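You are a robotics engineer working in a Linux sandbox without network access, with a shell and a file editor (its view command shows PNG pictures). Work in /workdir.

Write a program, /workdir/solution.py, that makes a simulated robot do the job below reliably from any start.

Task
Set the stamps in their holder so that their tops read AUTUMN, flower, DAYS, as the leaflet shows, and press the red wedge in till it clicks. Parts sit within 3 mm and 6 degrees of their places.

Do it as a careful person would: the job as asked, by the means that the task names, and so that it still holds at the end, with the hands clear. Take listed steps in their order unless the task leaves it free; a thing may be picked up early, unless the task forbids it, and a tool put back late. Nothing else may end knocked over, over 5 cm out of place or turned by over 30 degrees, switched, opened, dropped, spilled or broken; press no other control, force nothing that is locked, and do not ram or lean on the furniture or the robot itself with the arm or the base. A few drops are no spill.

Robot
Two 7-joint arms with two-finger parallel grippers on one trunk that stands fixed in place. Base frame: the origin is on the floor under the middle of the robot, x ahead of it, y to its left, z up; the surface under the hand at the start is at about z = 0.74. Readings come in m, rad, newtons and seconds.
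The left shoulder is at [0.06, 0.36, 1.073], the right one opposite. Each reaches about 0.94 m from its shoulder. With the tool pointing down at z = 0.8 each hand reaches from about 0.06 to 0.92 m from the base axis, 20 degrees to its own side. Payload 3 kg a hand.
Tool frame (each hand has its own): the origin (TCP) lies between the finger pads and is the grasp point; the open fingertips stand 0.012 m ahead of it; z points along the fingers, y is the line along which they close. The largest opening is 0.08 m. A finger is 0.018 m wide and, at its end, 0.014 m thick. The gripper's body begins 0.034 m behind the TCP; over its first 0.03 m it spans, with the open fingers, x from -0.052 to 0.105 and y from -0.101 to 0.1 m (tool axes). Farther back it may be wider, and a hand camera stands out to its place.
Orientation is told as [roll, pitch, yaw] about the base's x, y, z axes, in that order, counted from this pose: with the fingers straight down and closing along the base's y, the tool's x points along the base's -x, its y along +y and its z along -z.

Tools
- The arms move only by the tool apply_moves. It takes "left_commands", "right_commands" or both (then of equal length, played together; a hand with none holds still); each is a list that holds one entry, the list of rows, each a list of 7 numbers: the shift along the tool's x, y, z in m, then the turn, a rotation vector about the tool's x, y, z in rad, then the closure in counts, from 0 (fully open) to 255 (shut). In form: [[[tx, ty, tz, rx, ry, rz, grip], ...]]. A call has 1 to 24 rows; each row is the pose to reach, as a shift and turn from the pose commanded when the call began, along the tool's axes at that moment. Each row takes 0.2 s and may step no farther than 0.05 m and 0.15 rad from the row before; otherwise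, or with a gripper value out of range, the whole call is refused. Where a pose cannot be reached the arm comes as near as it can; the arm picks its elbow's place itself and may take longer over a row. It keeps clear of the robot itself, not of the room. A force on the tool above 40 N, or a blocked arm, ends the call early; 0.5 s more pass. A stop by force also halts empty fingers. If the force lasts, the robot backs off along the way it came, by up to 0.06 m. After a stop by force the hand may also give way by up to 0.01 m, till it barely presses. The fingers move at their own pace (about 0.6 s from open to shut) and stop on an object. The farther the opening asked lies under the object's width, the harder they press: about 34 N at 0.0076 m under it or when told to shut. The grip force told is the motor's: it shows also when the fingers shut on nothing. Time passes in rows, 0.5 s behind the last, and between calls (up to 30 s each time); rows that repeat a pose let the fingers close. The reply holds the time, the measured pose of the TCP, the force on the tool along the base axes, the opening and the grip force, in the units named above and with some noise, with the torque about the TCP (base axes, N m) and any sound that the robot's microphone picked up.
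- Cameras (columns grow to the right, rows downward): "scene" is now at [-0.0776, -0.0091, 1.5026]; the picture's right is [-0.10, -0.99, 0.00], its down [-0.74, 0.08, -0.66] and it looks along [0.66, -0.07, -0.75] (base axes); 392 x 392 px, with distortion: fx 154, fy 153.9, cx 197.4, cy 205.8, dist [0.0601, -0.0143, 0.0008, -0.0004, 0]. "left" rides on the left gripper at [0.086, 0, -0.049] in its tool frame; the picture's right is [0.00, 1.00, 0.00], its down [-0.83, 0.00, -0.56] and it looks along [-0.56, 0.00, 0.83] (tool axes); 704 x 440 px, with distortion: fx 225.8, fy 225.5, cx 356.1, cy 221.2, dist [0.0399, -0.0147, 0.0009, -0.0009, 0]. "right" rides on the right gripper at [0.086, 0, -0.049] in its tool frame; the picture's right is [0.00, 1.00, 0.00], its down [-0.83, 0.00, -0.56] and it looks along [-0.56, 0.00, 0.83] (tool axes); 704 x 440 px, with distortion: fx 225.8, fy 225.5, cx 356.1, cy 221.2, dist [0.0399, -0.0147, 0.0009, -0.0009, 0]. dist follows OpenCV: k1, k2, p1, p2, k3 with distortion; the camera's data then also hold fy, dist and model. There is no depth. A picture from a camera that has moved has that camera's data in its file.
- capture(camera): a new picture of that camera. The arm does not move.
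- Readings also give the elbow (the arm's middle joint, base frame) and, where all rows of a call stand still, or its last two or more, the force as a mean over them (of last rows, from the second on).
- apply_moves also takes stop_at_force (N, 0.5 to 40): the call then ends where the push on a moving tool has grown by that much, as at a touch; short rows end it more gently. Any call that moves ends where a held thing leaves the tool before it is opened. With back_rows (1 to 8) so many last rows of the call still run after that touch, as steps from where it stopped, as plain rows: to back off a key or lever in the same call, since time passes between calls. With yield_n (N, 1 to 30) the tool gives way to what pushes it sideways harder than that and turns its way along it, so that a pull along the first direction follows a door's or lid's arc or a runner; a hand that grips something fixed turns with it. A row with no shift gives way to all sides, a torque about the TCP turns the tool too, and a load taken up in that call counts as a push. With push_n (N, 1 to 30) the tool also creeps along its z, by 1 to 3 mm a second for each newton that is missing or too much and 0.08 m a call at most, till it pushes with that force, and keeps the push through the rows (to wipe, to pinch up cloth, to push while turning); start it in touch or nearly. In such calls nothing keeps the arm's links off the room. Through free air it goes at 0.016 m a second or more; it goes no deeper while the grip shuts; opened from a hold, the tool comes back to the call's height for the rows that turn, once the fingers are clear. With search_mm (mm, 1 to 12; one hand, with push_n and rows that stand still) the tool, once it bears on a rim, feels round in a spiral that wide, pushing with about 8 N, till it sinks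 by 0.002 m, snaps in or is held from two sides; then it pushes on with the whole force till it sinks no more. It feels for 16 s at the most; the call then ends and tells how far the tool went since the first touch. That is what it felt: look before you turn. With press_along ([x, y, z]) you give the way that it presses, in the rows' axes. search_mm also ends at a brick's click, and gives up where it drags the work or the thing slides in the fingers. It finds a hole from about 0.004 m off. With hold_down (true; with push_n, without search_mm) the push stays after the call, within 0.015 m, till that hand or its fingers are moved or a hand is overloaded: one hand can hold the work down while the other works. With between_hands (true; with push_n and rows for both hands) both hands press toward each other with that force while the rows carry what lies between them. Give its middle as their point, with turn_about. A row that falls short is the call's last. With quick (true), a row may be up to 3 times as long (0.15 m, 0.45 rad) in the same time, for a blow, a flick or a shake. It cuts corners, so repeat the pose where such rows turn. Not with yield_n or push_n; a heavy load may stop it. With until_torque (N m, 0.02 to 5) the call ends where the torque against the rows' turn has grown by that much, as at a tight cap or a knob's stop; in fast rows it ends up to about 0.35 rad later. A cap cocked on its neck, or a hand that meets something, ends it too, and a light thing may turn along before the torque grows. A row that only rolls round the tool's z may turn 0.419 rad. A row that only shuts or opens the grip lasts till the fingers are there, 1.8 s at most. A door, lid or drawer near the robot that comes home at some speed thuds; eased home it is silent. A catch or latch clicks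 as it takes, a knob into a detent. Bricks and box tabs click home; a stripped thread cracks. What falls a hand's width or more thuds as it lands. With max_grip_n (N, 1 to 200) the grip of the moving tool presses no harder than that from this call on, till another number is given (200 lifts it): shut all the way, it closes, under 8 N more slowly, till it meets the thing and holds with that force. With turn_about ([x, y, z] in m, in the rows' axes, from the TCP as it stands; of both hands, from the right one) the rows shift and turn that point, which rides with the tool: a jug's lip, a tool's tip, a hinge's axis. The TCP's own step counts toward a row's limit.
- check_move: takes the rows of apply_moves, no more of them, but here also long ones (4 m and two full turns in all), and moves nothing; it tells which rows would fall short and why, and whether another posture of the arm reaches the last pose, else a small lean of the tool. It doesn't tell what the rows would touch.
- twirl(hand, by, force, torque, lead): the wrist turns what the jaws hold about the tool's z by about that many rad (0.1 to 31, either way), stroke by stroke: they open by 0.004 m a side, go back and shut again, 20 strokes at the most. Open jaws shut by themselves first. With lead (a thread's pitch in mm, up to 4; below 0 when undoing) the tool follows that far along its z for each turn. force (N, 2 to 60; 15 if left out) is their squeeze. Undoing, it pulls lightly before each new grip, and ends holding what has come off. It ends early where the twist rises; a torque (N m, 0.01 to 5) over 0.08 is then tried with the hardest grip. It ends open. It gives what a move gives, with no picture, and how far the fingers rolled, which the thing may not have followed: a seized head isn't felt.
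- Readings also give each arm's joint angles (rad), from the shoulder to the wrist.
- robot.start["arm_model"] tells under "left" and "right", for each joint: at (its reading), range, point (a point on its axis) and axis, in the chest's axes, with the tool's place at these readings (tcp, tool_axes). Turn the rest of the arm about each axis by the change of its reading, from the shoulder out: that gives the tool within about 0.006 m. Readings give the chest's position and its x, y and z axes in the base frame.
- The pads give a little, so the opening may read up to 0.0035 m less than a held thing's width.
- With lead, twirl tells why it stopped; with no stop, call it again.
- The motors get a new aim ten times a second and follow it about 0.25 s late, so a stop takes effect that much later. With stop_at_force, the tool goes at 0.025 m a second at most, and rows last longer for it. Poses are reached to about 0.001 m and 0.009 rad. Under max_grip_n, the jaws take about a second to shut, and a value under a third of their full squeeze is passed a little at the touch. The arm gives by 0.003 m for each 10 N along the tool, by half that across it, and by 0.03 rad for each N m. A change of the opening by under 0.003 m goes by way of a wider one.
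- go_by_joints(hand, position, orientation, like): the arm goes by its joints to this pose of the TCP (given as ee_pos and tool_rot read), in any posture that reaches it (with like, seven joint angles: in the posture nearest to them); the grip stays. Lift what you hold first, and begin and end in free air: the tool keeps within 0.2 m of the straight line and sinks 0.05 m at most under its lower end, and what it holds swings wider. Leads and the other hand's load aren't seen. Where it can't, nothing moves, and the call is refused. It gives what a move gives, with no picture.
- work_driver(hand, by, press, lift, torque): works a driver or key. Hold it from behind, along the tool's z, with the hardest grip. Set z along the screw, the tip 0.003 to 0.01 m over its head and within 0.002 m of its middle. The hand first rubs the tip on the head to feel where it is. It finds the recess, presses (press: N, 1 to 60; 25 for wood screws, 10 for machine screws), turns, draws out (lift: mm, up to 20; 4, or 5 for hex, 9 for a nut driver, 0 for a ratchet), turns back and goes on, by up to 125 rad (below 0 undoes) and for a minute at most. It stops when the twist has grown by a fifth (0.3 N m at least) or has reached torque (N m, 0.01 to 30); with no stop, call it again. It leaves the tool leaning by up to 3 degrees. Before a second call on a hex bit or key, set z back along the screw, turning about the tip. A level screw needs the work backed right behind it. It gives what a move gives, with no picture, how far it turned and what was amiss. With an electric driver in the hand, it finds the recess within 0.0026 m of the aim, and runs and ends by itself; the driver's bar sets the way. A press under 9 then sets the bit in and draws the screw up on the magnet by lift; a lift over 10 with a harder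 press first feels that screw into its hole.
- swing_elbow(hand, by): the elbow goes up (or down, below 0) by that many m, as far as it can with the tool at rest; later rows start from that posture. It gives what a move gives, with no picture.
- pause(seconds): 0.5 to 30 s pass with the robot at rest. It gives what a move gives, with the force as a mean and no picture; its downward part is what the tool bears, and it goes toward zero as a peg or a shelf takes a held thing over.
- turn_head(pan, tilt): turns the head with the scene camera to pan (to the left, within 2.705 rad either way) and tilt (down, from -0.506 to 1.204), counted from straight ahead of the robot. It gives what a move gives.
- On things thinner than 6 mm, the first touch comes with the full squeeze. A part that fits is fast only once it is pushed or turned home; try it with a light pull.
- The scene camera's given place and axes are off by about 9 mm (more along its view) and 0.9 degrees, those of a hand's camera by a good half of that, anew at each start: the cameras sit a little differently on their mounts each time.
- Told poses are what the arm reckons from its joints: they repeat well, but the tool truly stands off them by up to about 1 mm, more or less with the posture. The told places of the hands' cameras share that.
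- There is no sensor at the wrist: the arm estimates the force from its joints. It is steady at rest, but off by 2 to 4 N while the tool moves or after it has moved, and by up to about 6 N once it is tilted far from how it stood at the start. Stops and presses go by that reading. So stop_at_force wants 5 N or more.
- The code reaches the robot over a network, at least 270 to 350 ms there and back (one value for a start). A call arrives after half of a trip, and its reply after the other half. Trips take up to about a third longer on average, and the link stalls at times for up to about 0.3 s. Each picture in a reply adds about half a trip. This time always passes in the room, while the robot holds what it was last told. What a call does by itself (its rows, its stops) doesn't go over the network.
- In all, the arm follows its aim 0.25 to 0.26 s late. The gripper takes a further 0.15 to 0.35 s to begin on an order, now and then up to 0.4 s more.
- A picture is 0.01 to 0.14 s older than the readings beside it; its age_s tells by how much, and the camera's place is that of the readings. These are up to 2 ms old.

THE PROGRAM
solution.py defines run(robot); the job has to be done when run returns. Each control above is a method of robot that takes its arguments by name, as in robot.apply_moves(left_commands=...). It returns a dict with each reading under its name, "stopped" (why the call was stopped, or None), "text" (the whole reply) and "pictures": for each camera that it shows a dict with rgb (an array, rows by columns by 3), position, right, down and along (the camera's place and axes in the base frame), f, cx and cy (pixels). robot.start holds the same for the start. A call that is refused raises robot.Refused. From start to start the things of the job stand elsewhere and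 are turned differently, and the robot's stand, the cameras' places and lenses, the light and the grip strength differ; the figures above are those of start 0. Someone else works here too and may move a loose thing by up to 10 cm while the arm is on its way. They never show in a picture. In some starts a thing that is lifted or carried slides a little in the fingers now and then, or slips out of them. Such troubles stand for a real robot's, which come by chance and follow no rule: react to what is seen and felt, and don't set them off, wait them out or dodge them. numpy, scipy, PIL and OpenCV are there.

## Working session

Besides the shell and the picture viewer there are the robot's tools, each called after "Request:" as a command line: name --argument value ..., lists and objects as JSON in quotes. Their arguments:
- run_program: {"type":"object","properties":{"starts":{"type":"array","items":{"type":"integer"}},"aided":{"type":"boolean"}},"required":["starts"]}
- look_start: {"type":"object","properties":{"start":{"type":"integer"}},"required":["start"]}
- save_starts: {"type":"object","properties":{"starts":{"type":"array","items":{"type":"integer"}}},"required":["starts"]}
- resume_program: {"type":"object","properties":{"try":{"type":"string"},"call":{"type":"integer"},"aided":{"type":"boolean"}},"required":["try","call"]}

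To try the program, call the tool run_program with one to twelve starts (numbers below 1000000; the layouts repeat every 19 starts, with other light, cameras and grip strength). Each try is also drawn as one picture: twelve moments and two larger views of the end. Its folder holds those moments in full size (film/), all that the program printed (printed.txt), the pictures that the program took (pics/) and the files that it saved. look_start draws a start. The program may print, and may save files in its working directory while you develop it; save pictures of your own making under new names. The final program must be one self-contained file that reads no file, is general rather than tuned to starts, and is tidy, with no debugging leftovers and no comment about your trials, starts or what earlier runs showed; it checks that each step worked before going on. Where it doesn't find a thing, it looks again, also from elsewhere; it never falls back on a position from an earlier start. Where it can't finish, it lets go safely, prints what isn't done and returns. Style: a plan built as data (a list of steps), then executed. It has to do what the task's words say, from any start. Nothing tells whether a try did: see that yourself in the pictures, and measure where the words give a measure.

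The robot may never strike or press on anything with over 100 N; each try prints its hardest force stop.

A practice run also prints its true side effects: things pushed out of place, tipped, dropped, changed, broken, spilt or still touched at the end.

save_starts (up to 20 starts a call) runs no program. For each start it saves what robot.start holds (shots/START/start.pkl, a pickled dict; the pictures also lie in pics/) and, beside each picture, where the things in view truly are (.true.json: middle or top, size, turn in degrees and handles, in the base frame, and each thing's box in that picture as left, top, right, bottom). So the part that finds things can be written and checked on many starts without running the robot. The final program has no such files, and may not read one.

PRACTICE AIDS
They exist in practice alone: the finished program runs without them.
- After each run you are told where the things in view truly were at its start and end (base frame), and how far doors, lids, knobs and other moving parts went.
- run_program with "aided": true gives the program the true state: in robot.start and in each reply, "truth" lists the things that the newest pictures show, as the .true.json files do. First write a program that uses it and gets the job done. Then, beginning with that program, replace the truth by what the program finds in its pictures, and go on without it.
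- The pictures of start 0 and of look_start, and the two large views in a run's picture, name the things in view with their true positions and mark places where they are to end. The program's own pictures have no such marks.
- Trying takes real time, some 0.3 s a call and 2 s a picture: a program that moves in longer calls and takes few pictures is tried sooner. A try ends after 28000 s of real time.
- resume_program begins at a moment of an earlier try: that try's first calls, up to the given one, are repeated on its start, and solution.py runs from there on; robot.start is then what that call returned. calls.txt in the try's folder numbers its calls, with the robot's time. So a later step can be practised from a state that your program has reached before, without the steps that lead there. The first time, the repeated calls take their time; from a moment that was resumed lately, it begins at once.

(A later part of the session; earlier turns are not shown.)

```bash
cd /workdir && cat src/c_arm.py src/d_plan.py
```

```text
# ------------------------------------------------------------------ the arms

SIDES = {"left": 1, "right": -1}
TOOL_DOWN = np.diag([-1.0, 1.0, -1.0])
FULL_OPENING = 0.08
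TOUCH_N, WEDGE_N, PRESS_N = 7, 14, 25
FELL_SHORT = "the arm fell short"
CAMERA_IN_TOOL = np.array([0.086, 0.0, -0.049])
TIP_AHEAD, FINGER_HALF_WIDTH = 0.012, 0.009
UPPER_ARM, FOREARM, ARM_SPAN = 0.327, 0.393, 0.719
WRIST_BEHIND, WRIST_ASIDE, FOREARM_KINK = 0.207, 0.088, 0.21
REST_POSTURE = [-0.34, -0.63, -0.12, 2.86, -0.08, 0.92, -0.39]
# The underside of the hand as (half its width along tool y, outline in tool x and z).
HAND_SHELL = [(0.102, [(-0.032, -0.09), (-0.028, -0.05), (-0.02, -0.034), (0.02, -0.034), (0.028, -0.05),
                       (0.032, -0.09)]),
              (0.050, [(-0.054, -0.085), (-0.054, -0.046), (-0.032, -0.046)]),
              (0.066, [(0.03, -0.07), (0.094, -0.048), (0.102, -0.054), (0.113, -0.073)])]


def shell_points():
    rows = []
    for half_width, outline in HAND_SHELL:
        for a, b in zip(outline, outline[1:]):
            for x, z in np.linspace(a, b, int(np.hypot(*np.subtract(a, b)) / 0.012) + 2):
                rows += [(x, y, z) for y in np.linspace(-half_width, half_width, int(half_width / 0.006))]
    return np.unique(np.round(rows, 4), axis=0)


SHELL_POINTS = shell_points()
FINGER_GRID = grid((-1, 1), (-FINGER_HALF_WIDTH, 0, FINGER_HALF_WIDTH), (0, 0.5, 1), np.linspace(TIP_AHEAD, -0.034, 8))


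def finger_points(opening):
    """Points on one finger and then the other, in the tool's frame. They thicken toward the hand."""
    side, x, across, z = FINGER_GRID.T
    return np.column_stack([x, side * (opening / 2 + across * (0.014 + 0.26 * (TIP_AHEAD - z))), z])


@dataclass
class Pose:
    """A pose of the TCP in which the fingers close along a level line. Tilt is about that line."""
    point: np.ndarray
    yaw: float
    tilt: float

    @property
    def axes(self):
        cy, sy, ct, st = np.cos(self.yaw), np.sin(self.yaw), np.cos(self.tilt), np.sin(self.tilt)
        return np.array([[-cy * ct, -sy, -cy * st], [-sy * ct, cy, -sy * st], [st, 0.0, -ct]])

    def shifted(self, shift):
        return replace(self, point=self.point + shift)

    def at_height(self, z):
        return replace(self, point=np.r_[self.point[:2], z])

    def toward(self, other, share):
        return Pose(self.point + share * (other.point - self.point), self.yaw + share * (other.yaw - self.yaw),
                    self.tilt + share * (other.tilt - self.tilt))

    def near(self, other, distance, angle):
        return (np.linalg.norm(other.point - self.point) < distance
                and max(abs(other.yaw - self.yaw), abs(other.tilt - self.tilt)) < angle)

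    def to_base(self, points):
        return self.point + points @ self.axes.T


class Arm:
    """Moves one arm through poses given in the base frame."""

    def __init__(self, robot, name):
        self.robot, self.name, self.side = robot, name, SIDES[name]
        self.shoulder = np.array(robot.start["chest position"]) + [0.06, 0.36 * self.side, 0.0]
        self.rest = Pose(np.array([0.35, 0.5 * self.side, 1.0]), 0.0, 0.0)
        self.load = np.zeros((0, 3))        # the corners of what it carries, in the tool's frame
        self.clicked = False
        self.read(robot.start)
        self.grip = round(255 * max(1 - self.width / FULL_OPENING, 0))
        self.aim_point, self.aim_axes, self.yaw = self.point, self.axes, 0.0
        self.yaw = self.pose.yaw

    def read(self, reply):
        self.point = np.array(reply[f"{self.name}_ee_pos"])
        self.axes = Rotation.from_euler("xyz", reply[f"{self.name}_tool_rot"]).as_matrix() @ TOOL_DOWN
        self.width = reply[f"{self.name}_width"]
        self.clicked = self.clicked or any(word in str(reply.get("heard")) for word in ("snap", "click"))

    @property
    def pose(self):
        """The pose last commanded, its yaw counted on from the one before."""
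        yaw = self.yaw + wrap(heading(self.aim_axes[:, 1]) - np.pi / 2 - self.yaw)
        return Pose(self.aim_point, yaw, np.arctan2(self.aim_axes[2, 0], -self.aim_axes[2, 2]))

    @property
    def is_shut(self):
        return self.grip == 255

    # Where the arm gets to, and what room it takes.

    def easiest_yaw(self, point):
        return heading(point - self.shoulder) - self.side * np.pi / 4

    def pose_for(self, point, yaw, tilt):
        """That pose with its yaw counted so that it lies within the last joint's range."""
        return Pose(point, self.easiest_yaw(point) + wrap(yaw - self.easiest_yaw(point)), tilt)

    def wrist(self, pose):
        """The middle of the wrist and the elbow, with the elbow up."""
        along = pose.axes[:, 2]
        wrist = behind = pose.point - WRIST_BEHIND * along
        for _ in range(2):
            span = np.linalg.norm(wrist - self.shoulder)
            out = (wrist - self.shoulder) / span
            ahead = min((span ** 2 + UPPER_ARM ** 2 - FOREARM ** 2) / (2 * span), UPPER_ARM)
            elbow = self.shoulder + ahead * out + np.sqrt(UPPER_ARM ** 2 - ahead ** 2) * (UP - out[2] * out)
            aside = behind - elbow - (behind - elbow) @ along * along
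            wrist = behind - WRIST_ASIDE * aside / np.linalg.norm(aside)
        return wrist, elbow

    def span(self, pose):
        return np.linalg.norm(self.wrist(pose)[0] - self.shoulder)

    def bend(self, pose):
        """How much more steeply the fingers point down than the forearm. Below 0 the wrist flips over."""
        forearm = np.subtract(*self.wrist(pose))
        out = unit(forearm * [1, 1, 0])
        slope = np.arctan2(-forearm[2], forearm @ out) + FOREARM_KINK
        return -pose.axes[:, 2] @ (np.sin(slope) * out + np.cos(slope) * UP)

    def strain(self, pose):
        """A cost that grows toward the arm's limits and is infinite past them."""
        span, twist = self.span(pose), abs(pose.yaw - self.easiest_yaw(pose.point))
        if span > ARM_SPAN - 0.001 or twist > 2.35 or (bend := self.bend(pose)) < 0:
            return np.inf
        excesses = (span - 0.66) / 0.04, (span - 0.71) / 0.005, (twist - 1.7) / 0.5, (0.3 - bend) / 0.2
        return sum(max(excess, 0) ** 2 for excess in excesses)

    def eased(self, pose, span, bend):
        """That pose, straightened up and drawn in as far as it takes to keep to this bend and span."""
        while abs(pose.tilt) > 0.04 and self.bend(pose) < bend:
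            pose = replace(pose, tilt=pose.tilt - 0.04 * np.sign(pose.tilt))
        return pose.shifted(unit((self.shoulder - pose.point) * [1, 1, 0]) * max(self.span(pose) - span, 0))

    def body(self, pose):
        """The hand and the wrist as balls: their middles and radii."""
        wrist, elbow = self.wrist(pose)
        points = [pose.to_base(SHELL_POINTS), pose.to_base(np.outer([-0.12, -0.17, -0.22, -0.26], UP)),
                  wrist + np.outer([0.0, 0.2, 0.4], elbow - wrist)]
        return np.vstack(points), np.repeat([0.002, 0.055, 0.075], [len(group) for group in points])

    # Moving.

    def rows(self, poses):
        rows, before = [], np.zeros(3)
        for pose in poses:
            short = Rotation.from_matrix(self.aim_axes.T @ pose.axes).as_rotvec()
            before = min(short, short - 2 * np.pi * unit(short), key=lambda way: np.linalg.norm(way - before))
            rows.append(np.r_[self.aim_axes.T @ (pose.point - self.aim_point), before])
        lead_in = np.linspace(0, 1, min(int(np.linalg.norm(rows[0][3:]) / 0.148), 4) + 2)[1:-1]
        return [[*map(float, row), self.grip] for row in [*np.outer(lead_in, rows[0]), *rows]]

    def follow(self, poses, step=0.044, **options):
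        """Goes through the poses in short rows. Returns why it was stopped, or None."""
        path = []
        for a, b in zip([self.pose, *poses], poses):
            count = max(np.linalg.norm(b.point - a.point) / step, np.hypot(b.yaw - a.yaw, b.tilt - a.tilt) / 0.135, 1)
            path += [a.toward(b, share) for share in np.linspace(0, 1, int(np.ceil(count)) + 1)[1:]]
        for first in range(0, len(path), 20):
            rows = path[first:first + 20]
            reply = self.robot.apply_moves(**{f"{self.name}_commands": [self.rows(rows)]}, **options)
            self.read(reply)
            goal = rows[-1]
            stopped = reply["stopped"] or (FELL_SHORT if any("out of reach" in key for key in reply) else None)
            trust = 1.0 if stopped or np.linalg.norm(goal.point - self.point) > 0.004 else 0.3
            self.aim_point = goal.point + trust * (self.point - goal.point)
            self.aim_axes = goal.axes @ Rotation.from_rotvec(
                trust * Rotation.from_matrix(goal.axes.T @ self.axes).as_rotvec()).as_matrix()
            self.yaw = goal.yaw
            if stopped:
                return stopped
        return None

    def move(self, *poses):
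        """A move through free air, which has to arrive."""
        stopped = self.follow(poses)
        if stopped == FELL_SHORT:
            self.unwind()
        if stopped or np.linalg.norm(self.point - poses[-1].point) > 0.012:
            raise Mishap(stopped or FELL_SHORT)

    def unwind(self):
        """Lifts the hand and goes to rest by the joints, which frees an arm that has run into their ends."""
        for _ in range(8):
            if self.point[2] < 0.97:
                self.follow([self.eased(self.pose.shifted(0.04 * UP), 0.7, -1)])
        self.read(self.robot.go_by_joints(hand=self.name, position=self.rest.point.tolist(),
                                          orientation=[0.0, 0.0, 0.0], like=REST_POSTURE))
        self.aim_point, self.aim_axes, self.yaw = self.point, self.axes, 0.0

    def feel(self, *poses, force=TOUCH_N):
        """A slow move that ends at a touch. Returns whether it ended early."""
        return self.follow(poses, step=0.005, stop_at_force=force) is not None

    def set_opening(self, width):
        grip = round(255 * (1 - width / FULL_OPENING))
        if grip != self.grip:
            self.grip = grip
            self.follow([self.pose])

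    def can_follow(self, poses):
        """Asks the robot whether the arm gets through these poses from where it is."""
        reply = self.robot.check_move(**{f"{self.name}_commands": [self.rows(poses)]})
        return not any("would fall short" in key and value for key, value in reply.items())

    def picture(self):
        """A picture from the hand, with the bodies that block its sight."""
        bodies = [*np.split(finger_points(self.width), 2), self.load]
        hidden = [self.point + body @ self.axes.T for body in bodies if len(body)]
        return self.name, self.robot.capture(camera=self.name)["pictures"][self.name], hidden


# ------------------------------------------------------------------ choosing grips and ways

SKYLINE = np.array([[0, 0, 0, 9, 9, 0.80]])     # a block over everything that stands on the bench
MILD = [-30, -26, -23, -20, -10, 0, 10, 20, 23, 26, 30]     # tilts in degrees for a plain grip
STEEP = [-35, -30, 35, 40, 45, 50]              # tilts in degrees for a grip that is to tip a part up
INSERT_GAP = 0.006                              # a stamp is lowered this far from its neighbour


@dataclass
class Transfer:
    """One pick and one put: `part` is gripped at `pick`, let go at `put` and then rests as `result`."""
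    arm: Arm
    part: Part
    pick: Pose
    width: float
    opening: float
    cost: float
    put: Pose = None
    result: Part = None

    @property
    def load(self):
        return (self.part.corners - self.pick.point) @ self.pick.axes

    @property
    def slant(self):
        """The least change of tilt that brings the part level."""
        x, _, z = self.pick.axes.T @ self.part.axes[:, np.argmax(abs(self.part.axes[2]))]
        return wrap(2 * (np.arctan2(x, -z) - self.pick.tilt)) / 2

    def ending_at(self, result):
        """The same grip with the part taken to the upright place `result`."""
        motion = result.axes @ self.part.axes.T
        point = result.centre + motion @ (self.pick.point - self.part.centre)
        put = self.arm.pose_for(point, self.pick.yaw + heading(motion[:, 0]), self.pick.tilt)
        return replace(self, put=put, result=result)


def cheapest_first(options):
    """Yields transfers by their cost. Options are (least cost, function that works out the transfer)."""
    queue = [(bound, number, finish) for number, (bound, finish) in enumerate(options)]
    heapq.heapify(queue)
    while queue and np.isfinite(queue[0][0]):
        _, number, item = heapq.heappop(queue)
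        if isinstance(item, Transfer):
            yield item
        else:
            transfer = item()
            heapq.heappush(queue, (transfer.cost, number, transfer))


def finger_depth(tilt):
    """How far the fingers' lowest corner is under the TCP."""
    return TIP_AHEAD * np.cos(tilt) + FINGER_HALF_WIDTH * abs(np.sin(tilt))


class Planner:
    """Finds grips, resting places and ways that are within reach and clear of everything."""

    def __init__(self, bench, arms):
        self.bench, self.arms = bench, arms
        self.failed = []        # poses at which a try went wrong

    def risk(self, arm, pose, opening, blocks):
        """The cost of having the hand at that pose; infinite if it can't be there."""
        strain = arm.strain(pose)
        if np.isinf(strain):
            return strain
        blocks = blocks[np.hypot(*(blocks[:, :2] - pose.point[:2]).T) - np.hypot(*blocks[:, 3:5].T) < 0.14 + 0.2 * abs(pose.tilt)]
        fingers = self.bench.clearances(pose.to_base(finger_points(opening)), 0, blocks)
        gaps = np.r_[fingers, self.bench.clearances(*arm.body(pose), blocks) * 0.7]
        if gaps.min() < 0.0018:
            return np.inf
        repeats = sum(pose.near(other, 0.015, 0.15) for other in self.failed)
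        return strain + (np.maximum(1 - gaps / 0.009, 0) ** 2).sum() * 4 + 2 * repeats

    @staticmethod
    def effort(arm, pose):
        return 0.1 * abs(pose.yaw - arm.pose.yaw) + np.linalg.norm(pose.point - arm.pose.point)

    @staticmethod
    def grip_points(part, axis, pose, tipping):
        """Where on the part the TCP may go with the hand turned as in `pose`, each with a cost."""
        if part.uprightness and not part.leans:
            shift = 0.0
            if part.uprightness == 1 and axis == 1:
                # The fingers keep off the side that comes to stand against the stamp before.
                lean = pose.axes[:, 2] @ part.axes[:, 0]
                shift = 0.001 - part.size[0] / 2 + max(FINGER_HALF_WIDTH * np.cos(pose.tilt) - TIP_AHEAD * lean,
                                                       (FINGER_HALF_WIDTH + 0.002 * lean) / np.cos(pose.tilt))
            return [(0.0, part.top - 0.002 * UP + shift * part.axes[:, 0])]
        middle = part.centre + UP * max(finger_depth(pose.tilt) + 0.003 - part.half_height, 0)
        if tipping:
            from_the_top = pose.axes[:, 2] @ part.axes[:, 2] < 0
            return [(0.0, middle + (HEIGHT / 2 - 0.005) * part.axes[:, 2])] * int(from_the_top)
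        aside = 0.005 * np.cross(UP, part.axes[:, 2]) if axis == 2 else 0.012 * part.axes[:, 2]
        return [(0.0, middle), (0.5, middle + aside), (0.5, middle - aside)]

    def grips(self, part, axes, tilts, blocks, tipping=False):
        """The ways to take a part with the fingers closing along one of these of its axes, best first."""
        found = []
        level_axes = [axis for axis in axes if abs(part.axes[2, axis]) < 0.15]
        for arm, axis, sign, tilt in itertools.product(self.arms, level_axes, (1, -1), np.radians(tilts)):
            turned = arm.pose_for(part.centre, heading(sign * part.axes[:, axis]) - np.pi / 2, tilt)
            for cost, point in self.grip_points(part, axis, turned, tipping):
                pose, width = replace(turned, point=point), part.size[axis]
                risk, opening = self.risk(arm, pose, width + 0.014, blocks), width + 0.014
                if risk > 0.7:
                    risk, opening = min((risk, opening), (self.risk(arm, pose, width + 0.007, blocks) + 0.7, width + 0.007))
                cost += risk + self.effort(arm, pose) + (0 if tipping else (tilt / 0.45) ** 2)
                found += [Transfer(arm, part, pose, width, opening, cost)] if np.isfinite(cost) else []
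        return sorted(found, key=lambda transfer: transfer.cost)

    def grip_cost(self, part, axes, blocks):
        return min((grip.cost for grip in self.grips(part, axes, MILD, blocks)), default=np.inf)

    def obstacle(self, part, place):
        """The part of the job, if any, that keeps the fingers from `part` or from its place."""
        movable = [other for other in self.bench.parts if other.name in [*ROW, WEDGE, UNREAD]]
        for target, axes, allowance in ((place, [1], 2.5), (part, [0, 1, 2], 6.0)):
            for other in sorted(movable, key=lambda other: other.distance(target.centre)):
                if other is not part and other.distance(target.centre) < 0.06:
                    cleared = self.grip_cost(target, axes, self.bench.blocks(part, other))
                    if self.grip_cost(target, axes, self.bench.blocks(part)) > cleared + allowance:
                        return other
        return None

    def with_put_cost(self, transfer, blocks):
        """Adds the cost of turning the hand and of letting go."""
        turning = 0.1 * abs(transfer.put.yaw - transfer.pick.yaw)
        risk = self.risk(transfer.arm, transfer.put, transfer.width + 0.009, blocks)
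        return replace(transfer, cost=transfer.cost + turning + risk)

    def to_place(self, part, place, blocks):
        """The transfers that take a standing part straight to its place."""
        flips = (0, np.pi) if part.name in REVERSIBLE else (0,)
        grips = [grip for flip in flips if part.stands and part.name == place.name
                 for grip in self.grips(replace(part, axes=part.axes @ turn(UP, flip)), [1], MILD, blocks)]
        return cheapest_first([(grip.cost, lambda grip=grip: self.with_put_cost(grip.ending_at(place), blocks))
                               for grip in grips])

    def free_spots(self, blocks):
        """Empty places on the board or the table before it, with a cost: best where both arms reach."""
        spots = []
        for x, y in grid(np.arange(-0.3, 0.301, 0.03), np.arange(-0.26, 0.021, 0.02)):
            point = self.bench.spot(x, y, 0)
            levels = self.bench.levels(point)
            point[2] = levels[-1]
            room = np.maximum(*block_gaps(blocks[blocks[:, 5] > point[2] + 0.001], point[None])[:2]).min()
            inset = min(BOARD[2] - abs(x), BOARD[3] - abs(y))
            if levels in ([TABLE_Z], [BOARD_Z]) and room > 0.033 and abs(inset) > 0.02:
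                far = max(np.linalg.norm((point - arm.shoulder)[:2]) for arm in self.arms)
                spots.append((8 * max(far - 0.70, 0) + 30 * max(0.06 - room, 0) + 0.5 * (inset < 0), point))
        return sorted(spots, key=lambda spot: spot[0])[:40]

    def to_free_spot(self, grips, blocks, uprightness):
        """The transfers that leave a part on a free spot, tipped over if need be to rest like that."""
        def finish(grip, point, cost, yaw, tip, lean):
            put = grip.arm.pose_for(point, yaw, grip.pick.tilt + tip - np.sign(tip) * lean)
            corners = grip.load @ put.axes.T
            put = put.shifted(-np.r_[corners.mean(0)[:2], min(corners[:, 2].min(), -finger_depth(put.tilt) - 0.003)])
            result = Part(grip.part.name, point, Pose(point, yaw, grip.pick.tilt + tip).axes
                          @ grip.pick.axes.T @ grip.part.axes)
            result.centre = point + UP * result.half_height
            return self.with_put_cost(replace(grip, put=put, result=result, cost=cost), blocks)

        options, spots = [], self.free_spots(blocks)
        for grip in grips[:12]:
            for tip in grip.slant + np.array([0, np.pi / 2, -np.pi / 2]):
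                axes = replace(grip.pick, tilt=grip.pick.tilt + tip).axes @ grip.pick.axes.T @ grip.part.axes
                if round(axes[2, 2]) != uprightness:
                    continue
                # A stamp that is let go leaning a little rights itself; the narrow wedge doesn't.
                for lean in np.radians([0, 5, 10] if abs(tip) > 1 and grip.part.name != WEDGE else [0]):
                    if not -0.8 < grip.pick.tilt + tip - np.sign(tip) * lean < 1.06:
                        continue
                    for (cost, point), yaw in itertools.product(spots, np.radians(range(0, 360, 30))):
                        given = (grip, point, grip.cost + cost + 8 * lean, yaw, tip, lean)
                        options.append((given[2] + 0.3 + (abs(tip) > 1), lambda given=given: finish(*given)))
        return cheapest_first(options)

    def forward(self, part, place, blocks):
        """The transfers that make headway: a standing part goes to the holder, any other is tipped up."""
        if part.uprightness == 1 or part.leans:
            return self.to_place(part, place, blocks)
        return self.to_free_spot(self.grips(part, [0, 1], STEEP, blocks, True), blocks, part.uprightness + 1)

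    def transfers(self, part, place):
        """What may be done next with a part, the best first. Without a `place` it is just put aside.

        Where going forward is awkward or can't be done, it is first moved to a spot from which it can.
        """
        blocks = self.bench.blocks(part)
        ranked, fair = [], 5.0
        if place:
            ranked = [(transfer.cost, transfer) for transfer in itertools.islice(self.forward(part, place, blocks), 10)]
            fair = min(self.grip_cost(place, [1], blocks), 15) + 2.5 if part.stands else fair
            yield from (transfer for cost, transfer in ranked if cost < fair)
            ranked = [(cost, transfer) for cost, transfer in ranked if cost >= fair]
        moves = self.to_free_spot(self.grips(part, [0, 1, 2], MILD, blocks), blocks, part.uprightness)
        good = 0
        for transfer in itertools.islice(moves, 0, 160, 2):
            if not place:
                onward = [0.0]
            elif part.uprightness == 1:
                onward = [then.cost for then in itertools.islice(self.to_place(transfer.result, place, blocks), 1)]
            else:
                onward = [then.cost + 2 for then in self.grips(transfer.result, [0, 1], STEEP, blocks, True)]
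            ranked.append((transfer.cost + min(onward, default=30) + 1.5, transfer))
            good += min(onward, default=30) < fair + 1
            if good == 4:
                break
        yield from (transfer for _, transfer in sorted(ranked, key=lambda entry: entry[0]))

    def route(self, arm, start, goal):
        """Up, across just high enough to clear everything, and down to `goal`."""
        span, bend = max(arm.span(start), arm.span(goal), 0.69), min(arm.bend(start), arm.bend(goal), 0.3)
        count = int(max(np.linalg.norm(goal.point - start.point) / 0.036,
                        np.hypot(goal.yaw - start.yaw, goal.tilt - start.tilt) / 0.134)) + 2
        tool = np.vstack([finger_points(arm.width), arm.load])
        for z in np.arange(0.82, 1.1, 0.008):
            a, b = (pose.at_height(max(z, pose.point[2])) for pose in (start, goal))
            across = [arm.eased(a.toward(b, share), span, bend) for share in np.linspace(0, 1, count)[1:-1]]
            if all(min(self.bench.clearances(*arm.body(pose), SKYLINE).min(),
                       self.bench.clearances(pose.to_base(tool), 0, SKYLINE).min()) > 0.01 for pose in [a, *across, b]):
                rise, sink = a.point[2] - start.point[2] > 0.002, b.point[2] - goal.point[2] > 0.002
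                return [a, a] * int(rise) + across + [b, b] * int(sink) + [goal]
        raise Stuck("there is no clear way for the hand")

    def confirm(self, transfer):
        """Whether the arm itself says that it gets to both ends of the transfer."""
        way = [transfer.arm.pose]
        for pose in (transfer.pick, transfer.put):
            leg = self.route(transfer.arm, way[-1], self.hover(pose))
            way += leg[::-(len(leg) // 9 + 1)][::-1] + [pose]
            if not transfer.arm.can_follow(way[1:]):
                self.failed.append(pose)
                return False
        return True

    @staticmethod
    def hover(pose):
        """The pose straight over `pose` from which the camera has a good look at the place."""
        return pose.shifted(UP * max(0.052, 0.105 - (pose.axes @ CAMERA_IN_TOOL)[2]))

    def viewpoints(self, part, bearings):
        """One arm, and for it poses that put its camera on these sides of the part, as far as it can."""
        plans = []
        for arm in self.arms:
            poses, total = [], 0.0
            for bearing in bearings:
                options = []
                for tilt, back in itertools.product((0.0, -0.3, 0.3), (0.015, -0.025)):
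                    point = np.r_[part.centre[:2] + back * np.array([np.cos(bearing), np.sin(bearing)]),
                                  0.83 + 0.1 * max(-tilt, 0)]
                    pose = arm.pose_for(point, bearing + np.pi, tilt)
                    options.append((self.risk(arm, pose, arm.width, SKYLINE) + abs(tilt) + (back < 0), pose))
                cost, pose = min(options, key=lambda option: option[0])
                poses += [pose] if cost < 5 else []
                total += min(cost, 5)
            poses.sort(key=lambda pose: pose.yaw)
            if poses:
                poses = min(poses, poses[::-1], key=lambda order: self.effort(arm, order[0]))
                plans.append((total + self.effort(arm, poses[0]), arm, poses))
        return min(plans, key=lambda plan: plan[0], default=(0, None, []))[1:]
```

```bash
cd /workdir && cat src/b_vision.py; cat dev/wrap.py; cat dev/s.sh
```

```text
# ------------------------------------------------------------------ pictures

class Camera:
    """A pinhole with distortion. `mount` corrects its told place and axes: a shift and a turn."""

    def __init__(self, picture, mount):
        axes = np.column_stack([picture["right"], picture["down"], picture["along"]])
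        self.position = picture["position"] + axes @ mount[:3]
        self.axes = axes @ Rotation.from_rotvec(mount[3:]).as_matrix()
        self.focal = np.array([picture["f"], picture.get("fy", picture["f"])])
        self.middle = np.array([picture["cx"], picture["cy"]])
        self.dist = [float(term) for term in picture.get("dist", np.zeros(5))]

    def project(self, points):
        x, y, depth = self.axes.T @ (points - self.position).reshape(-1, 3).T
        x, y = (x, y) / np.maximum(depth, 1e-4)
        r2 = np.minimum(x * x + y * y, 4.0)
        k1, k2, p1, p2, k3 = self.dist
        gain = 1 + r2 * (k1 + r2 * (k2 + r2 * k3))
        gain += 2 * (p2 * x + p1 * y)
        return np.stack([(x * gain + p2 * r2) * self.focal[0] + self.middle[0],
                         (y * gain + p1 * r2) * self.focal[1] + self.middle[1]], -1).reshape(*points.shape[:-1], 2)

    def cast(self, point, z):
        """Where the line of sight through `point` is at height z."""
        sight = point - self.position
        return self.position + sight * (z - self.position[2]) / sight[2]

    def coarseness(self, points):
        """The length of a pixel on a level surface."""
        sight = self.position - points
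        return (sight ** 2).sum(-1) / np.maximum(sight[..., 2], 1e-4) / self.focal[0]


class View(Camera):
    """A picture as maps of brightness and hue. `hidden` lists convex bodies that block the sight."""

    def __init__(self, picture, mount=np.zeros(6), hidden=()):
        super().__init__(picture, mount)
        rgb = np.asarray(picture["rgb"], np.float32)
        red, green, blue = cv2.split(cv2.GaussianBlur(rgb, (0, 0), 0.6) + 4)
        self.grey = rgb[..., 1].copy()
        self.warm, self.red = (red - blue) / (red + blue), (red - green) / (red + green)
        rows, columns = np.indices(self.grey.shape)
        self.clear = np.uint8(np.hypot(columns - self.middle[0], rows - self.middle[1]) < 1.6 * self.focal[0])
        for body in hidden:
            cv2.fillConvexPoly(self.clear, cv2.convexHull(self.project(body).astype(np.int32)), 0)
        self.clear = cv2.erode(self.clear, np.ones((5, 5), np.uint8), borderValue=0)
        self.warm -= np.median(self.warm[self.clear > 0])
        self.red -= np.median(self.red[self.clear > 0])

    def sample(self, image, points):
        pixels = self.project(np.atleast_2d(points)).astype(np.float32)
        return cv2.remap(image, pixels.reshape(-1, pixels.shape[-2], 2), None,
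                         cv2.INTER_LINEAR).reshape(points.shape[:-1])

    def sees(self, points):
        return (self.sample(self.clear, points) > 0) & ((points - self.position) @ self.axes[:, 2] > 0)

    def shows(self, point, radius, coarsest):
        """Whether a level patch is in full view, not too slanted and sharp enough."""
        sight = self.position - point
        return (self.coarseness(point) < coarsest and sight[2] > 0.4 * np.linalg.norm(sight)
                and self.sees(point + grid((-radius, 0, radius), (-radius, 0, radius), [0])).all())


def level_grid(middle, reach, step, z):
    """A square of points at height z, as an array of rows and columns."""
    ticks = np.arange(-reach, reach, step)
    x, y = np.meshgrid(middle[0] + ticks, middle[1] + ticks, indexing="ij")
    return np.stack([x, y, np.full_like(x, z)], -1)


# ------------------------------------------------------------------ reading the labels

READABLE, STILL_THERE = 0.905, 0.86     # correlations at which a label counts as read, and as seen again


def draw_glyph(name, u, v, blur):
    """The brightness of a label at (u, v) millimetres from its middle."""
    canvas = np.zeros((320, 320), np.uint8)
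    strokes = [np.round(np.array(stroke) * 10 + 160).astype(np.int32) for stroke in GLYPHS[name]]
    cv2.polylines(canvas, strokes, False, 255, 28 if name == FLOWER else 23)
    canvas[:86] = canvas[235:] = 0
    soft = cv2.GaussianBlur(canvas.astype(np.float32), (0, 0), blur * 10)
    return 255 - cv2.remap(soft, np.float32(u * 10 + 160), np.float32(v * 10 + 160), cv2.INTER_LINEAR)


def standardise(values, shades):
    """Scales rows to unit length, after taking out their mean and the slope that a shadow gives them."""
    for shade in shades:
        values = values - (values * shade).sum(-1, keepdims=True) * shade
    return unit(values)


class Labels:
    """Finds the labels of standing stamps by correlation with the glyphs."""

    def __init__(self):
        self.u, self.v = grid(np.linspace(-7.2, 7.2, 21), np.linspace(-9, 9, 27)).T
        self.shades = unit(np.array([np.ones_like(self.u), self.u, self.v]))
        self.glyphs = {name: np.vstack([draw_glyph(name, self.u[None], self.v[None], blur)
                                        for blur in (0.35, 0.6, 0.95)]) for name in GLYPHS}
        self.yaws = np.radians(np.arange(0, 360, 10))
        u, v = self.turned(-self.yaws, *grid(range(-11, 12), range(-11, 12)).T)
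        self.masks = np.float32((abs(u) < 7.3) & (abs(v) < 9.3))
        self.mask_shades = np.float32(unit(self.masks * [np.ones_like(u), u, v]))
        bank = np.array([draw_glyph(name, u, v, 0.8) for name in GLYPHS])
        self.bank = standardise(bank * self.masks, self.mask_shades).reshape(-1, 23 * 23)

    @staticmethod
    def turned(yaws, u, v):
        cos, sin = np.cos(yaws)[:, None], np.sin(yaws)[:, None]
        return cos * u - sin * v, sin * u + cos * v

    def spot(self, view, z):
        """Likely labels in one picture, taken to be at height z: (score, point, [(name, yaw), ...])."""
        plane = level_grid(view.position, 0.26, MM, z)
        usable = np.uint8(view.sees(plane) & (view.coarseness(plane) < 2.0 * MM))
        usable = cv2.erode(usable, np.ones((17, 17), np.uint8)) > 0
        grey = cv2.GaussianBlur(view.sample(view.grey, plane), (0, 0), 0.6) + 4
        ink = 1 - grey / cv2.morphologyEx(grey, cv2.MORPH_CLOSE, np.ones((7, 7), np.uint8))
        ink = cv2.blur(ink * (ink > 0.1), (15, 15))
        likely = usable & (ink > 0.035) & (ink > 0.7 * cv2.dilate(ink, np.ones((9, 9), np.uint8)))
        cells = np.argwhere(likely[11:-11, 11:-11])
        patches = np.lib.stride_tricks.sliding_window_view(grey, (23, 23))[tuple(cells.T)].reshape(-1, 23 * 23)
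        patches = patches - patches.mean(1, keepdims=True)
        spread = patches ** 2 @ self.masks.T - sum((patches @ shade.T) ** 2 for shade in self.mask_shades)
        scores = (patches @ self.bank.T).reshape(-1, len(GLYPHS), len(self.yaws)) / np.sqrt(spread + 500)[:, None]
        best, found = scores.max((1, 2)), []
        while best.size and best.max() > 0.78:
            peak = np.argmax(best)
            apart = np.linalg.norm(cells - cells[peak], axis=1)
            guesses = [(name, self.yaws[np.argmax(row)]) for name, row in zip(GLYPHS, scores[apart < 2.5].max(0))
                       if row.max() > best[peak] - 0.08]
            found.append((best[peak], plane[tuple(cells[peak] + 11)], guesses))
            best = np.where(apart < 13, 0, best)
        return found

    def fit(self, views, name, top, yaw):
        """Refines a guess at a label in all the pictures that show it: (score, stamp)."""
        views = [view for view in views if view.shows(top, 0.008, 2.0 * MM)]
        if not views:
            return 0.0, None
        weights = [view.coarseness(top) ** -2 for view in views]
        plane, templates = level_grid(top, 20 * MM, 0.4 * MM, top[2]), standardise(self.glyphs[name], self.shades)
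        patches = [view.sample(view.grey, plane) + 4 for view in views]
        blend = np.float32(np.average([patch / patch[35:65, 35:65].mean() for patch in patches], 0, weights))

        def cut(patch, poses):
            x, y = np.array(self.turned(poses[:, 2], self.u, self.v)) + poses.T[:2, :, None]
            return cv2.remap(patch, np.float32(y / 0.4 + 50), np.float32(x / 0.4 + 50), cv2.INTER_LINEAR)

        def score(poses, patch=blend):
            return (standardise(np.sqrt(cut(patch, poses)), self.shades) @ templates.T).max(1)

        pose, _ = climb(score, [0, 0, yaw], [0.8, 0.8, 0.06])
        alike = {"S": [0, np.pi], FLOWER: [0, -np.pi / 3, np.pi / 3]}.get(name, [0])
        pose, _ = max((climb(score, pose + [0, 0, other], [0.3, 0.3, 0.03], 3) for other in alike),
                      key=lambda result: result[1])
        paper, ink = self.glyphs[name][0] > 230, self.glyphs[name][0] < 50
        grey = cut(blend, pose[None])[0]
        warm, red = (np.average([cut(view.sample(getattr(view, hue), plane), pose[None])[0] for view in views],
                                0, weights) for hue in ("warm", "red"))
        label_like = (warm[paper].mean() < 0.19 and grey[ink].mean() < 0.7 * grey[paper].mean()
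                      and (name != FLOWER or red[ink].mean() > red[paper].mean() + 0.1))
        value = np.average([score(pose[None], patch)[0] for patch in patches], 0, weights)
        return value * label_like, Part(name, top + np.r_[pose[:2] * MM, -HEIGHT / 2], turn(UP, pose[2]))

    def update(self, bench, views):
        """Brings the bench's standing stamps up to date with what the pictures show."""
        for part in [part for part in bench.row + bench.parts if part.name in GLYPHS]:
            close = [view for view in views if view.shows(part.top, 0.013, 1.3 * MM)]
            score, fitted = self.fit(close, part.name, part.top, heading(part.axes[:, 0]))
            if score > STILL_THERE:
                part.centre, part.axes = fitted.centre, fitted.axes
            elif close:
                bench.forget(part)
        heights = HEIGHT + np.unique([TABLE_Z, *np.array(bench.fixtures())[:, 5]])
        spots = [(*spot, view) for view in views for spot in self.spot(view, BOARD_Z + HEIGHT - 0.004)]
        for _, point, guesses, view in sorted(spots, key=lambda spot: -spot[0]):
            if any(part.name in GLYPHS and part.distance(view.cast(point, part.top[2])) < 0.011
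                   for part in bench.row + bench.parts):
                continue
            tops = [view.cast(point, z) for z in heights]
            fits = [self.fit(views, name, top, yaw) for top in tops
                    if np.isclose(bench.levels(top), top[2] - HEIGHT).any() for name, yaw in guesses]
            score, stamp = max(fits, key=lambda fit: fit[0], default=(0.0, None))
            if score > READABLE:
                bench.add(stamp)


def calibrate(labels, bench, pictures):
    """Finds the hand cameras' mounts from where the same labels show in several pictures."""
    top, marks, sightings = BOARD_Z + HEIGHT, [], []
    for number, (hand, picture, hidden) in enumerate(pictures):
        view = View(picture, hidden=hidden)
        for _, point, guesses in labels.spot(view, top):
            score, stamp = max((labels.fit([view], name, point, yaw) for name, yaw in guesses),
                               key=lambda fit: fit[0])
            if score < READABLE or bench.levels(stamp.top) != [BOARD_Z]:
                continue
            same = [k for k, mark in enumerate(marks) if mark.name == stamp.name and mark.distance(point) < 0.02]
            marks += [] if same else [stamp]
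            sightings.append((number, same[0] if same else len(marks) - 1, *view.project(stamp.top)))
    hands = sorted({hand for hand, _, _ in pictures})
    usual = np.array([0.004] * 3 + [0.009] * 3)
    sightings = np.array(sightings).reshape(-1, 4)

    def errors(values):
        mounts = dict(zip(hands, values[:6 * len(hands)].reshape(-1, 6) * usual))
        tops = np.array([mark.top for mark in marks]) + np.c_[values[6 * len(hands):].reshape(-1, 2) * MM,
                                                              np.zeros(len(marks))]
        misses = []
        for number, (hand, picture, _) in enumerate(pictures):
            seen = sightings[sightings[:, 0] == number]
            misses.append(Camera(picture, mounts[hand]).project(tops[seen[:, 1].astype(int)]) - seen[:, 2:])
        return np.r_[values[:6 * len(hands)], np.vstack(misses).ravel() / 0.3]

    if len(sightings) < len(marks) + 6 * len(hands):
        return None
    values = least_squares(errors, np.zeros(6 * len(hands) + 2 * len(marks)), loss="soft_l1", f_scale=1.5).x
    return dict(zip(hands, values[:6 * len(hands)].reshape(-1, 6) * usual))


# ------------------------------------------------------------------ finding things by their outline

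class Outline:
    """Rates poses of a convex body by the step in hue across its outline in the pictures."""

    def __init__(self, corners, hue, contrast, spacing):
        self.hue, self.contrast = hue, contrast
        hull, samples = ConvexHull(corners), []
        normals = hull.equations[:, :3]
        for face, side in itertools.product(range(len(normals)), range(3)):
            other = hull.neighbors[face, side]
            if other > face and normals[face] @ normals[other] < 0.9999:
                a, b = corners[np.delete(hull.simplices[face], side)]
                count = int(np.clip(np.linalg.norm(b - a) / spacing, 1, 24))
                samples += [(a + (b - a) * (k + 0.5) / count, b - a, normals[face], normals[other])
                            for k in range(count)]
        self.points, self.edges, self.left, self.right = np.array(samples).transpose(1, 0, 2)

    def score(self, views, centres, axes, margin=0.0):
        total, count = 0.0, 1e-6
        for view in views:
            sight = self.points - (view.position - centres)[:, None] @ axes
            on_outline = (sight * self.left).sum(-1) * (sight * self.right).sum(-1) < 0
            across = np.cross(self.edges, sight)
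            across *= np.sign((across * (self.left + self.right)).sum(-1, keepdims=True))
            width = np.maximum(margin, 1.3 * np.linalg.norm(sight, axis=-1, keepdims=True) / view.focal[0])
            across *= width / (np.linalg.norm(across, axis=-1, keepdims=True) + 1e-12)
            inner, outer = (centres[:, None] + (self.points + side * across) @ axes.transpose(0, 2, 1)
                            for side in (-1, 1))
            counted = on_outline & view.sees(outer)
            hue = getattr(view, self.hue)
            total += (np.tanh((view.sample(hue, inner) - view.sample(hue, outer)) / self.contrast) * counted).sum(1)
            count += counted.sum(1)
        return total / np.maximum(count, 0.2 * len(self.points))

    def fit(self, views, part, slack=0.0, yaws=(0.0,)):
        """Shifts and turns the part on its surface, searching `slack` around: (score, fitted part)."""
        def moved(poses):
            return part.centre + poses * [1, 1, 0], turn(UP, poses[:, 2]) @ part.axes

        pose, swing = np.zeros(3), 2 * MM / part.size.max()
        if slack:
            shifts = np.linspace(-slack, slack, 5)
            poses = grid(shifts, shifts, yaws)
            pose = poses[np.argmax(self.score(views, *moved(poses), slack / 2))]
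            pose, _ = climb(lambda p: self.score(views, *moved(p), 2.5 * MM), pose, [2 * MM, 2 * MM, 2 * swing], 2)
        pose, score = climb(lambda p: self.score(views, *moved(p)), pose, [0.8 * MM, 0.8 * MM, swing], 3)
        centres, axes = moved(pose[None])
        return score, Part(part.name, centres[0], axes[0])

    def fit_leaning(self, views, part, level):
        """The part as it rests on that surface with only an edge, which runs along its present y."""
        def posed(poses):
            axes = turn(UP, poses[:, 2]) @ turn([0, 1, 0], poses[:, 3]) @ part.axes
            return np.c_[part.centre[:2] + poses[:, :2], level + abs(axes[:, 2]) @ part.size / 2], axes

        shifts = np.linspace(-0.012, 0.012, 7)
        poses = grid(shifts, shifts, np.radians(range(0, 360, 20)), np.radians([20, 45, 70]))
        pose = poses[np.argmax(self.score(views, *posed(poses), 4 * MM))]
        pose, _ = climb(lambda p: self.score(views, *posed(p), 2.5 * MM), pose, [2 * MM, 2 * MM, 0.1, 0.12], 2)
        pose, score = climb(lambda p: self.score(views, *posed(p)), pose, [0.8 * MM, 0.8 * MM, 0.05, 0.06], 3)
        centres, axes = posed(pose[None])
        return score, Part(part.name, centres[0], axes[0])


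def tapered_corners(size, foot, taper):
    """The corners of a block that narrows to the size `foot` over the last `taper` of its height."""
    body = box_corners(size - UP * taper) + UP * taper / 2
    return np.vstack([body, grid((-0.5, 0.5), (-0.5, 0.5), [-0.5]) * [*foot, size[2]]])


OUTLINES = {HOLDER: Outline(box_corners(HOLDER_SIZE), "red", -0.2, 0.003),
            WEDGE: Outline(tapered_corners(WEDGE_SIZE - MM, (0.0045, 0.021), 0.010), "red", 0.45, 0.004),
            UNREAD: Outline(tapered_corners(STAMP_SIZE, (0.015, 0.019), 0.003), "warm", 0.2, 0.004)}


def spot_holder(views):
    """The long teal holder, roughly, from pictures of the whole table; None if none shows it."""
    fits = []
    for view in views:
        plane = level_grid((0.65, 0.0), 0.65, 0.003, RIM_Z - 0.005)
        teal = np.uint8(view.sees(plane) & (view.sample(view.red, plane) < -0.09))
        count, blobs = cv2.connectedComponents(cv2.morphologyEx(teal, cv2.MORPH_CLOSE, np.ones((9, 9), np.uint8)))
        for points in (plane[blobs == k] for k in range(1, count)):
            axes = np.linalg.svd(points - points.mean(0), full_matrices=False)[2]
            extent = np.ptp(points @ axes.T, axis=0)
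            if 0.18 < extent[0] < 0.33 and extent[1] < 0.08:
                along = axes[0] * -np.sign(axes[0, 1])
                guess = Part(HOLDER, np.r_[points.mean(0)[:2], RIM_Z - HOLDER_SIZE[2] / 2], turn(UP, heading(along)))
                fits.append(OUTLINES[HOLDER].fit([view], guess, 0.016, (-0.04, 0.0, 0.04)))
    score, holder = max(fits, key=lambda fit: fit[0], default=(0, None))
    return holder if score > 0.2 else None


def shift_holder(views, holder, axis, reach, step, yaws=(0.0,)):
    """Tries every shift of the holder along one of its axes, at each yaw: (score, holder at the best)."""
    shifts, yaws = grid(np.arange(-reach, reach, step), yaws).T
    centres, axes = holder.centre + np.outer(shifts, holder.axes[:, axis]), turn(UP, yaws) @ holder.axes
    scores = OUTLINES[HOLDER].score(views, centres, axes, step)
    return scores.max(), Part(HOLDER, centres[np.argmax(scores)], axes[np.argmax(scores)])


def measure_holder(views, holder):
    """The holder in the hand cameras' pictures, by its outline and its red mark: (score, holder)."""
    holder = shift_holder(views, holder, 1, 0.05, 2 * MM, np.linspace(-0.06, 0.06, 7))[1]
    holder = OUTLINES[HOLDER].fit(views, holder)[1]
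    shifts = np.outer(np.arange(-0.045, 0.045, MM), holder.axes[:, 0])
    marks = holder.top + TRIANGLE_X * holder.axes[:, 0] + shifts
    seen = np.array([view.sees(marks) for view in views])
    redness = (seen * [view.sample(view.red, marks) for view in views]).sum(0) / np.maximum(seen.sum(0), 1)
    holder = replace(holder, centre=holder.centre + shifts[np.argmax(np.convolve(redness, np.ones(5), "same"))])
    score, holder = OUTLINES[HOLDER].fit(views, shift_holder(views, holder, 0, 0.006, 0.5 * MM)[1])
    return score * (redness.max() > 0.05), holder


LYING = [turn([0, 1, 0], np.pi / 2), turn([0, 1, 0], np.pi / 2) @ turn(UP, np.pi / 2)]
EDGES_ALONG_Y = [np.eye(3), turn(UP, np.pi / 2), turn([1, 0, 0], np.pi / 2)]
END_FOR_END = turn([0, 1, 0], np.pi)


def fit_block(bench, views, name, point):
    """The wedge, or a stamp that shows no label, near `point`, however it rests: (score, part)."""
    views = sorted((view for view in views if view.shows(point, 0.006, 3.0 * MM)),
                   key=lambda view: view.coarseness(point))[:5]
    fits = []
    for level in bench.levels(point) if views else []:
        for axes in [np.eye(3)] + LYING:
            guess = Part(name, point, axes)
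            guess.centre = np.r_[point[:2], level + guess.half_height]
            fits.append(OUTLINES[name].fit(views, guess, 0.008, np.radians(range(0, 180, 20))))
        for axes in EDGES_ALONG_Y:
            score, part = OUTLINES[name].fit_leaning(views, Part(name, point, axes), level)
            fits += [(score - 0.05, part)] if part.leans and bench.could_prop(part) else []
    return max(fits, key=lambda fit: fit[0], default=(0.0, None))


def tell_ends(views, part):
    """Refits a block with its foot at the right end: the wedge's taper or a stamp's red rubber."""
    outline = OUTLINES[part.name]
    fits = [outline.fit(views, replace(part, axes=part.axes @ flip)) for flip in (np.eye(3), END_FOR_END)]
    if part.name == WEDGE:
        return max(fits, key=lambda fit: fit[0])
    rubber_on_top = 0.0
    for view, end in itertools.product(views, (-1, 1)):
        face = part.centre + grid((-0.004, 0, 0.004), (-0.005, 0, 0.005), [end * HEIGHT / 2]) @ part.axes.T
        sight = view.position - face[4]
        facing = max(end * part.axes[:, 2] @ sight / np.linalg.norm(sight) - 0.2, 0) * view.sees(face).all()
        rubber_on_top += end * facing * (view.sample(view.red, face).mean() - 0.15)
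    return fits[int(rubber_on_top > 0)]


def find_blocks(bench, views, name):
    """Adds to the bench the wedge, or the stamps that show no label, found by their colour."""
    outline, fits = OUTLINES[name], []
    known = np.delete(bench.blocks(), range(1 + len(HOLDER_BLOCKS)), axis=0)
    for level in (TABLE_Z, BOARD_Z, RIM_Z):
        plane = level_grid(bench.spot(0, 0, 0), 0.55, 0.003, level + 0.010)
        total, count = np.zeros((2, *plane.shape[:2]), np.float32)
        for view in views:
            seen = view.sees(plane) & (view.coarseness(plane) < 3.0 * MM)
            total += seen * np.clip(view.sample(getattr(view, outline.hue), plane) / outline.contrast, -0.5, 1.3)
            count += seen
        colour = cv2.morphologyEx(total / np.maximum(count, 1), cv2.MORPH_TOPHAT, np.ones((15, 15)))
        colour = cv2.GaussianBlur(colour, (0, 0), 1.3)
        for point in plane[(colour > 0.4) & (colour == cv2.dilate(colour, np.ones((9, 9))))]:
            if level in bench.levels(point) and bench.clearances(point[None], 0, known).min() > 0.002:
                fits.append(fit_block(bench, views, name, point))
    for score, part in sorted(fits, key=lambda fit: -fit[0]):
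        if score > 0.33 and all(part.room(other.centre) > 0.005 for other in bench.row + bench.parts):
            bench.add(part)
            if name == WEDGE:
                break



# ---- development recorder
import pickle as _pk, traceback as _tb, time as _tm
_LOG = open("log.txt", "w"); _REC = []; _S = {"n": 0, "pic": 0, "truth": None, "clock": 0}
def _r(x, k=1000, d=1): return np.round(np.array(x, float) * k, d).tolist()
def _log(*a): _LOG.write(" ".join(map(str, a)) + "\n"); _LOG.flush()
def _nm(t): return "wedge" if "wedge" in t else "flower" if "flower" in t else "holder" if "holder" in t else t[7].upper()
def _d(p):
    s = f"{p.name} {_r(p.centre)} yaw {np.degrees(heading(p.axes[:, 0])):.0f} up {p.uprightness}"
    T = [t for t in _S["truth"] or [] if t["name"].startswith(("letter", "flower", "locking", "stamp holder")) and (("holder" in t["name"]) == (p.name == HOLDER))]
    if T:
        t = min(T, key=lambda t: np.linalg.norm(t["centre"] - p.centre))
        s += f" [true {_nm(t['name'])} err {_r(p.centre - t['centre'])} yaw {t['yaw']} tilt {t['tilt']}]"
    return s
class _Rec:
    def __init__(s, r): s.r = r; s.start = r.start; s.Refused = r.Refused; _REC.append(("start", {}, s.strip(r.start)))
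    def strip(s, rep):
        rep = dict(rep)
        if rep.get("truth"): _S["truth"] = rep["truth"]
        rep["pictures"] = {c: {k: v for k, v in p.items() if k != "rgb"} for c, p in (rep.get("pictures") or {}).items()}
        return rep
    def __getattr__(s, m):
        def call(**kw):
            rep = getattr(s.r, m)(**kw); _S["n"] += 1; _S["clock"] = rep.get("clock", _S["clock"]); _REC.append((m, kw, s.strip(rep)))
            if m == "apply_moves":
                h = "left" if "left_commands" in kw else "right"; rows = kw[h + "_commands"][0]
                ex = {k: str(v)[:90] for k, v in rep.items() if v and not k.startswith(("left_", "right_", "chest", "head", "truth", "text", "pictures", "clock", "stopped in", "stops so")) and "joints allow" not in k}
                if "as was asked" in (rep["stopped"] or ""): ex["stopped"] = "touch"
                _log(f"    #{_S['n']} {rep['clock']:.0f}s {h[0]} n{len(rows)}{' F' if 'stop_at_force' in kw else ''} p{_r(rep[h+'_ee_pos'])} r{_r(rep[h+'_tool_rot'], 57.3, 0)} f{rep[h+'_ft_force']} w{rep[h+'_width']*1000:.1f} q4,7={rep[h+'_joint angles'][3]},{rep[h+'_joint angles'][6]}", ex or "")
            elif m == "capture": _S["pic"] += 1; _log(f"    #{_S['n']} pic {_S['pic']} {kw}")
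            elif any("would fall short" in k for k in rep): _log(f"    #{_S['n']} CHECK", rep["text"][:200])
            return rep
        return call
def _trace(cls, name, after=None, before=None):
    f = getattr(cls, name)
    def g(self, *a, **k):
        if before: _log(before(self, *a))
        try: out = f(self, *a, **k)
        except Mishap as e: _log("  MISHAP in", name, e); raise
        if after: _log(after(self, out, *a))
        return out
    setattr(cls, name, g)
def _t(t): return f"{t.arm.name} pick {_r(t.pick.point)} {np.degrees(t.pick.yaw):.0f}/{np.degrees(t.pick.tilt):.0f} put {_r(t.put.point)} {np.degrees(t.put.yaw):.0f}/{np.degrees(t.put.tilt):.0f} w{t.width} cost {t.cost:.1f}"
_trace(Job, "advance", before=lambda s, pl: f"ADVANCE {len(s.bench.row)} {pl.name} t={_S['clock']:.0f}")
_trace(Job, "choose", after=lambda s, t, p, pl: f"  choose {_d(p)} -> {'SLOT' if t.result is pl else 'spot'} {_t(t)}")
_trace(Job, "inspect", after=lambda s, o, p: f"  inspected {p.name} -> {o and _d(o)}")
_trace(Job, "take_stock", after=lambda s, o, v: "STOCK " + _d(s.bench.holder) + "\n" + "\n".join("   " + _d(p) for p in s.bench.parts))
_trace(Job, "insert", after=lambda s, o, *v: "  holder " + _d(s.bench.holder))
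_trace(Job, "press_home", before=lambda s, *a: "  PRESS")
_trace(Job, "set_stamp", after=lambda s, o, i: f"  seated {i}: {_d(s.bench.row[i])}")
_trace(Job, "check_row", before=lambda s: "CHECK_ROW", after=lambda s, o: "ROW " + " ".join(f"{p.name}{_r((p.centre - s.bench.place(i).centre)[:2])}" for i, p in enumerate(s.bench.row)))
_forget = Bench.forget
def _f(s, p):
    if p in s.parts and _tb.extract_stack()[-2].name in ("update", "approach"): _log("  lost", _d(p))
    _forget(s, p)
Bench.forget = _f
for _s in PLAN: _s.action = getattr(Job, _s.action.__name__)
_run = run
def run(robot):
    t0 = _tm.time()
    try: _run(_Rec(robot))
    except Exception: _log(_tb.format_exc()); print(_tb.format_exc()[-600:])
    _log("END real", round(_tm.time() - t0), "cpu", round(_tm.process_time())); _pk.dump(_REC, open("rec.pkl", "wb"))
#!/bin/bash
# summary of a run's logs
for d in /workdir/runs/$1_start*; do echo "== $(basename $d) adv $(grep -c ADVANCE $d/log.txt) stock $(grep -c STOCK $d/log.txt) checks $(grep -c 'CHECK [lr]' $d/log.txt) $(tail -1 $d/log.txt)"; grep -E "MISHAP|lost|^ROW|Traceback|Error|heard|'stopped': '[^t]" $d/log.txt | grep -v "MISHAP in \(advance\|choose\|inspect\|fill\)XX" | cut -c1-${2:-230} | head -${3:-10}; done
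```

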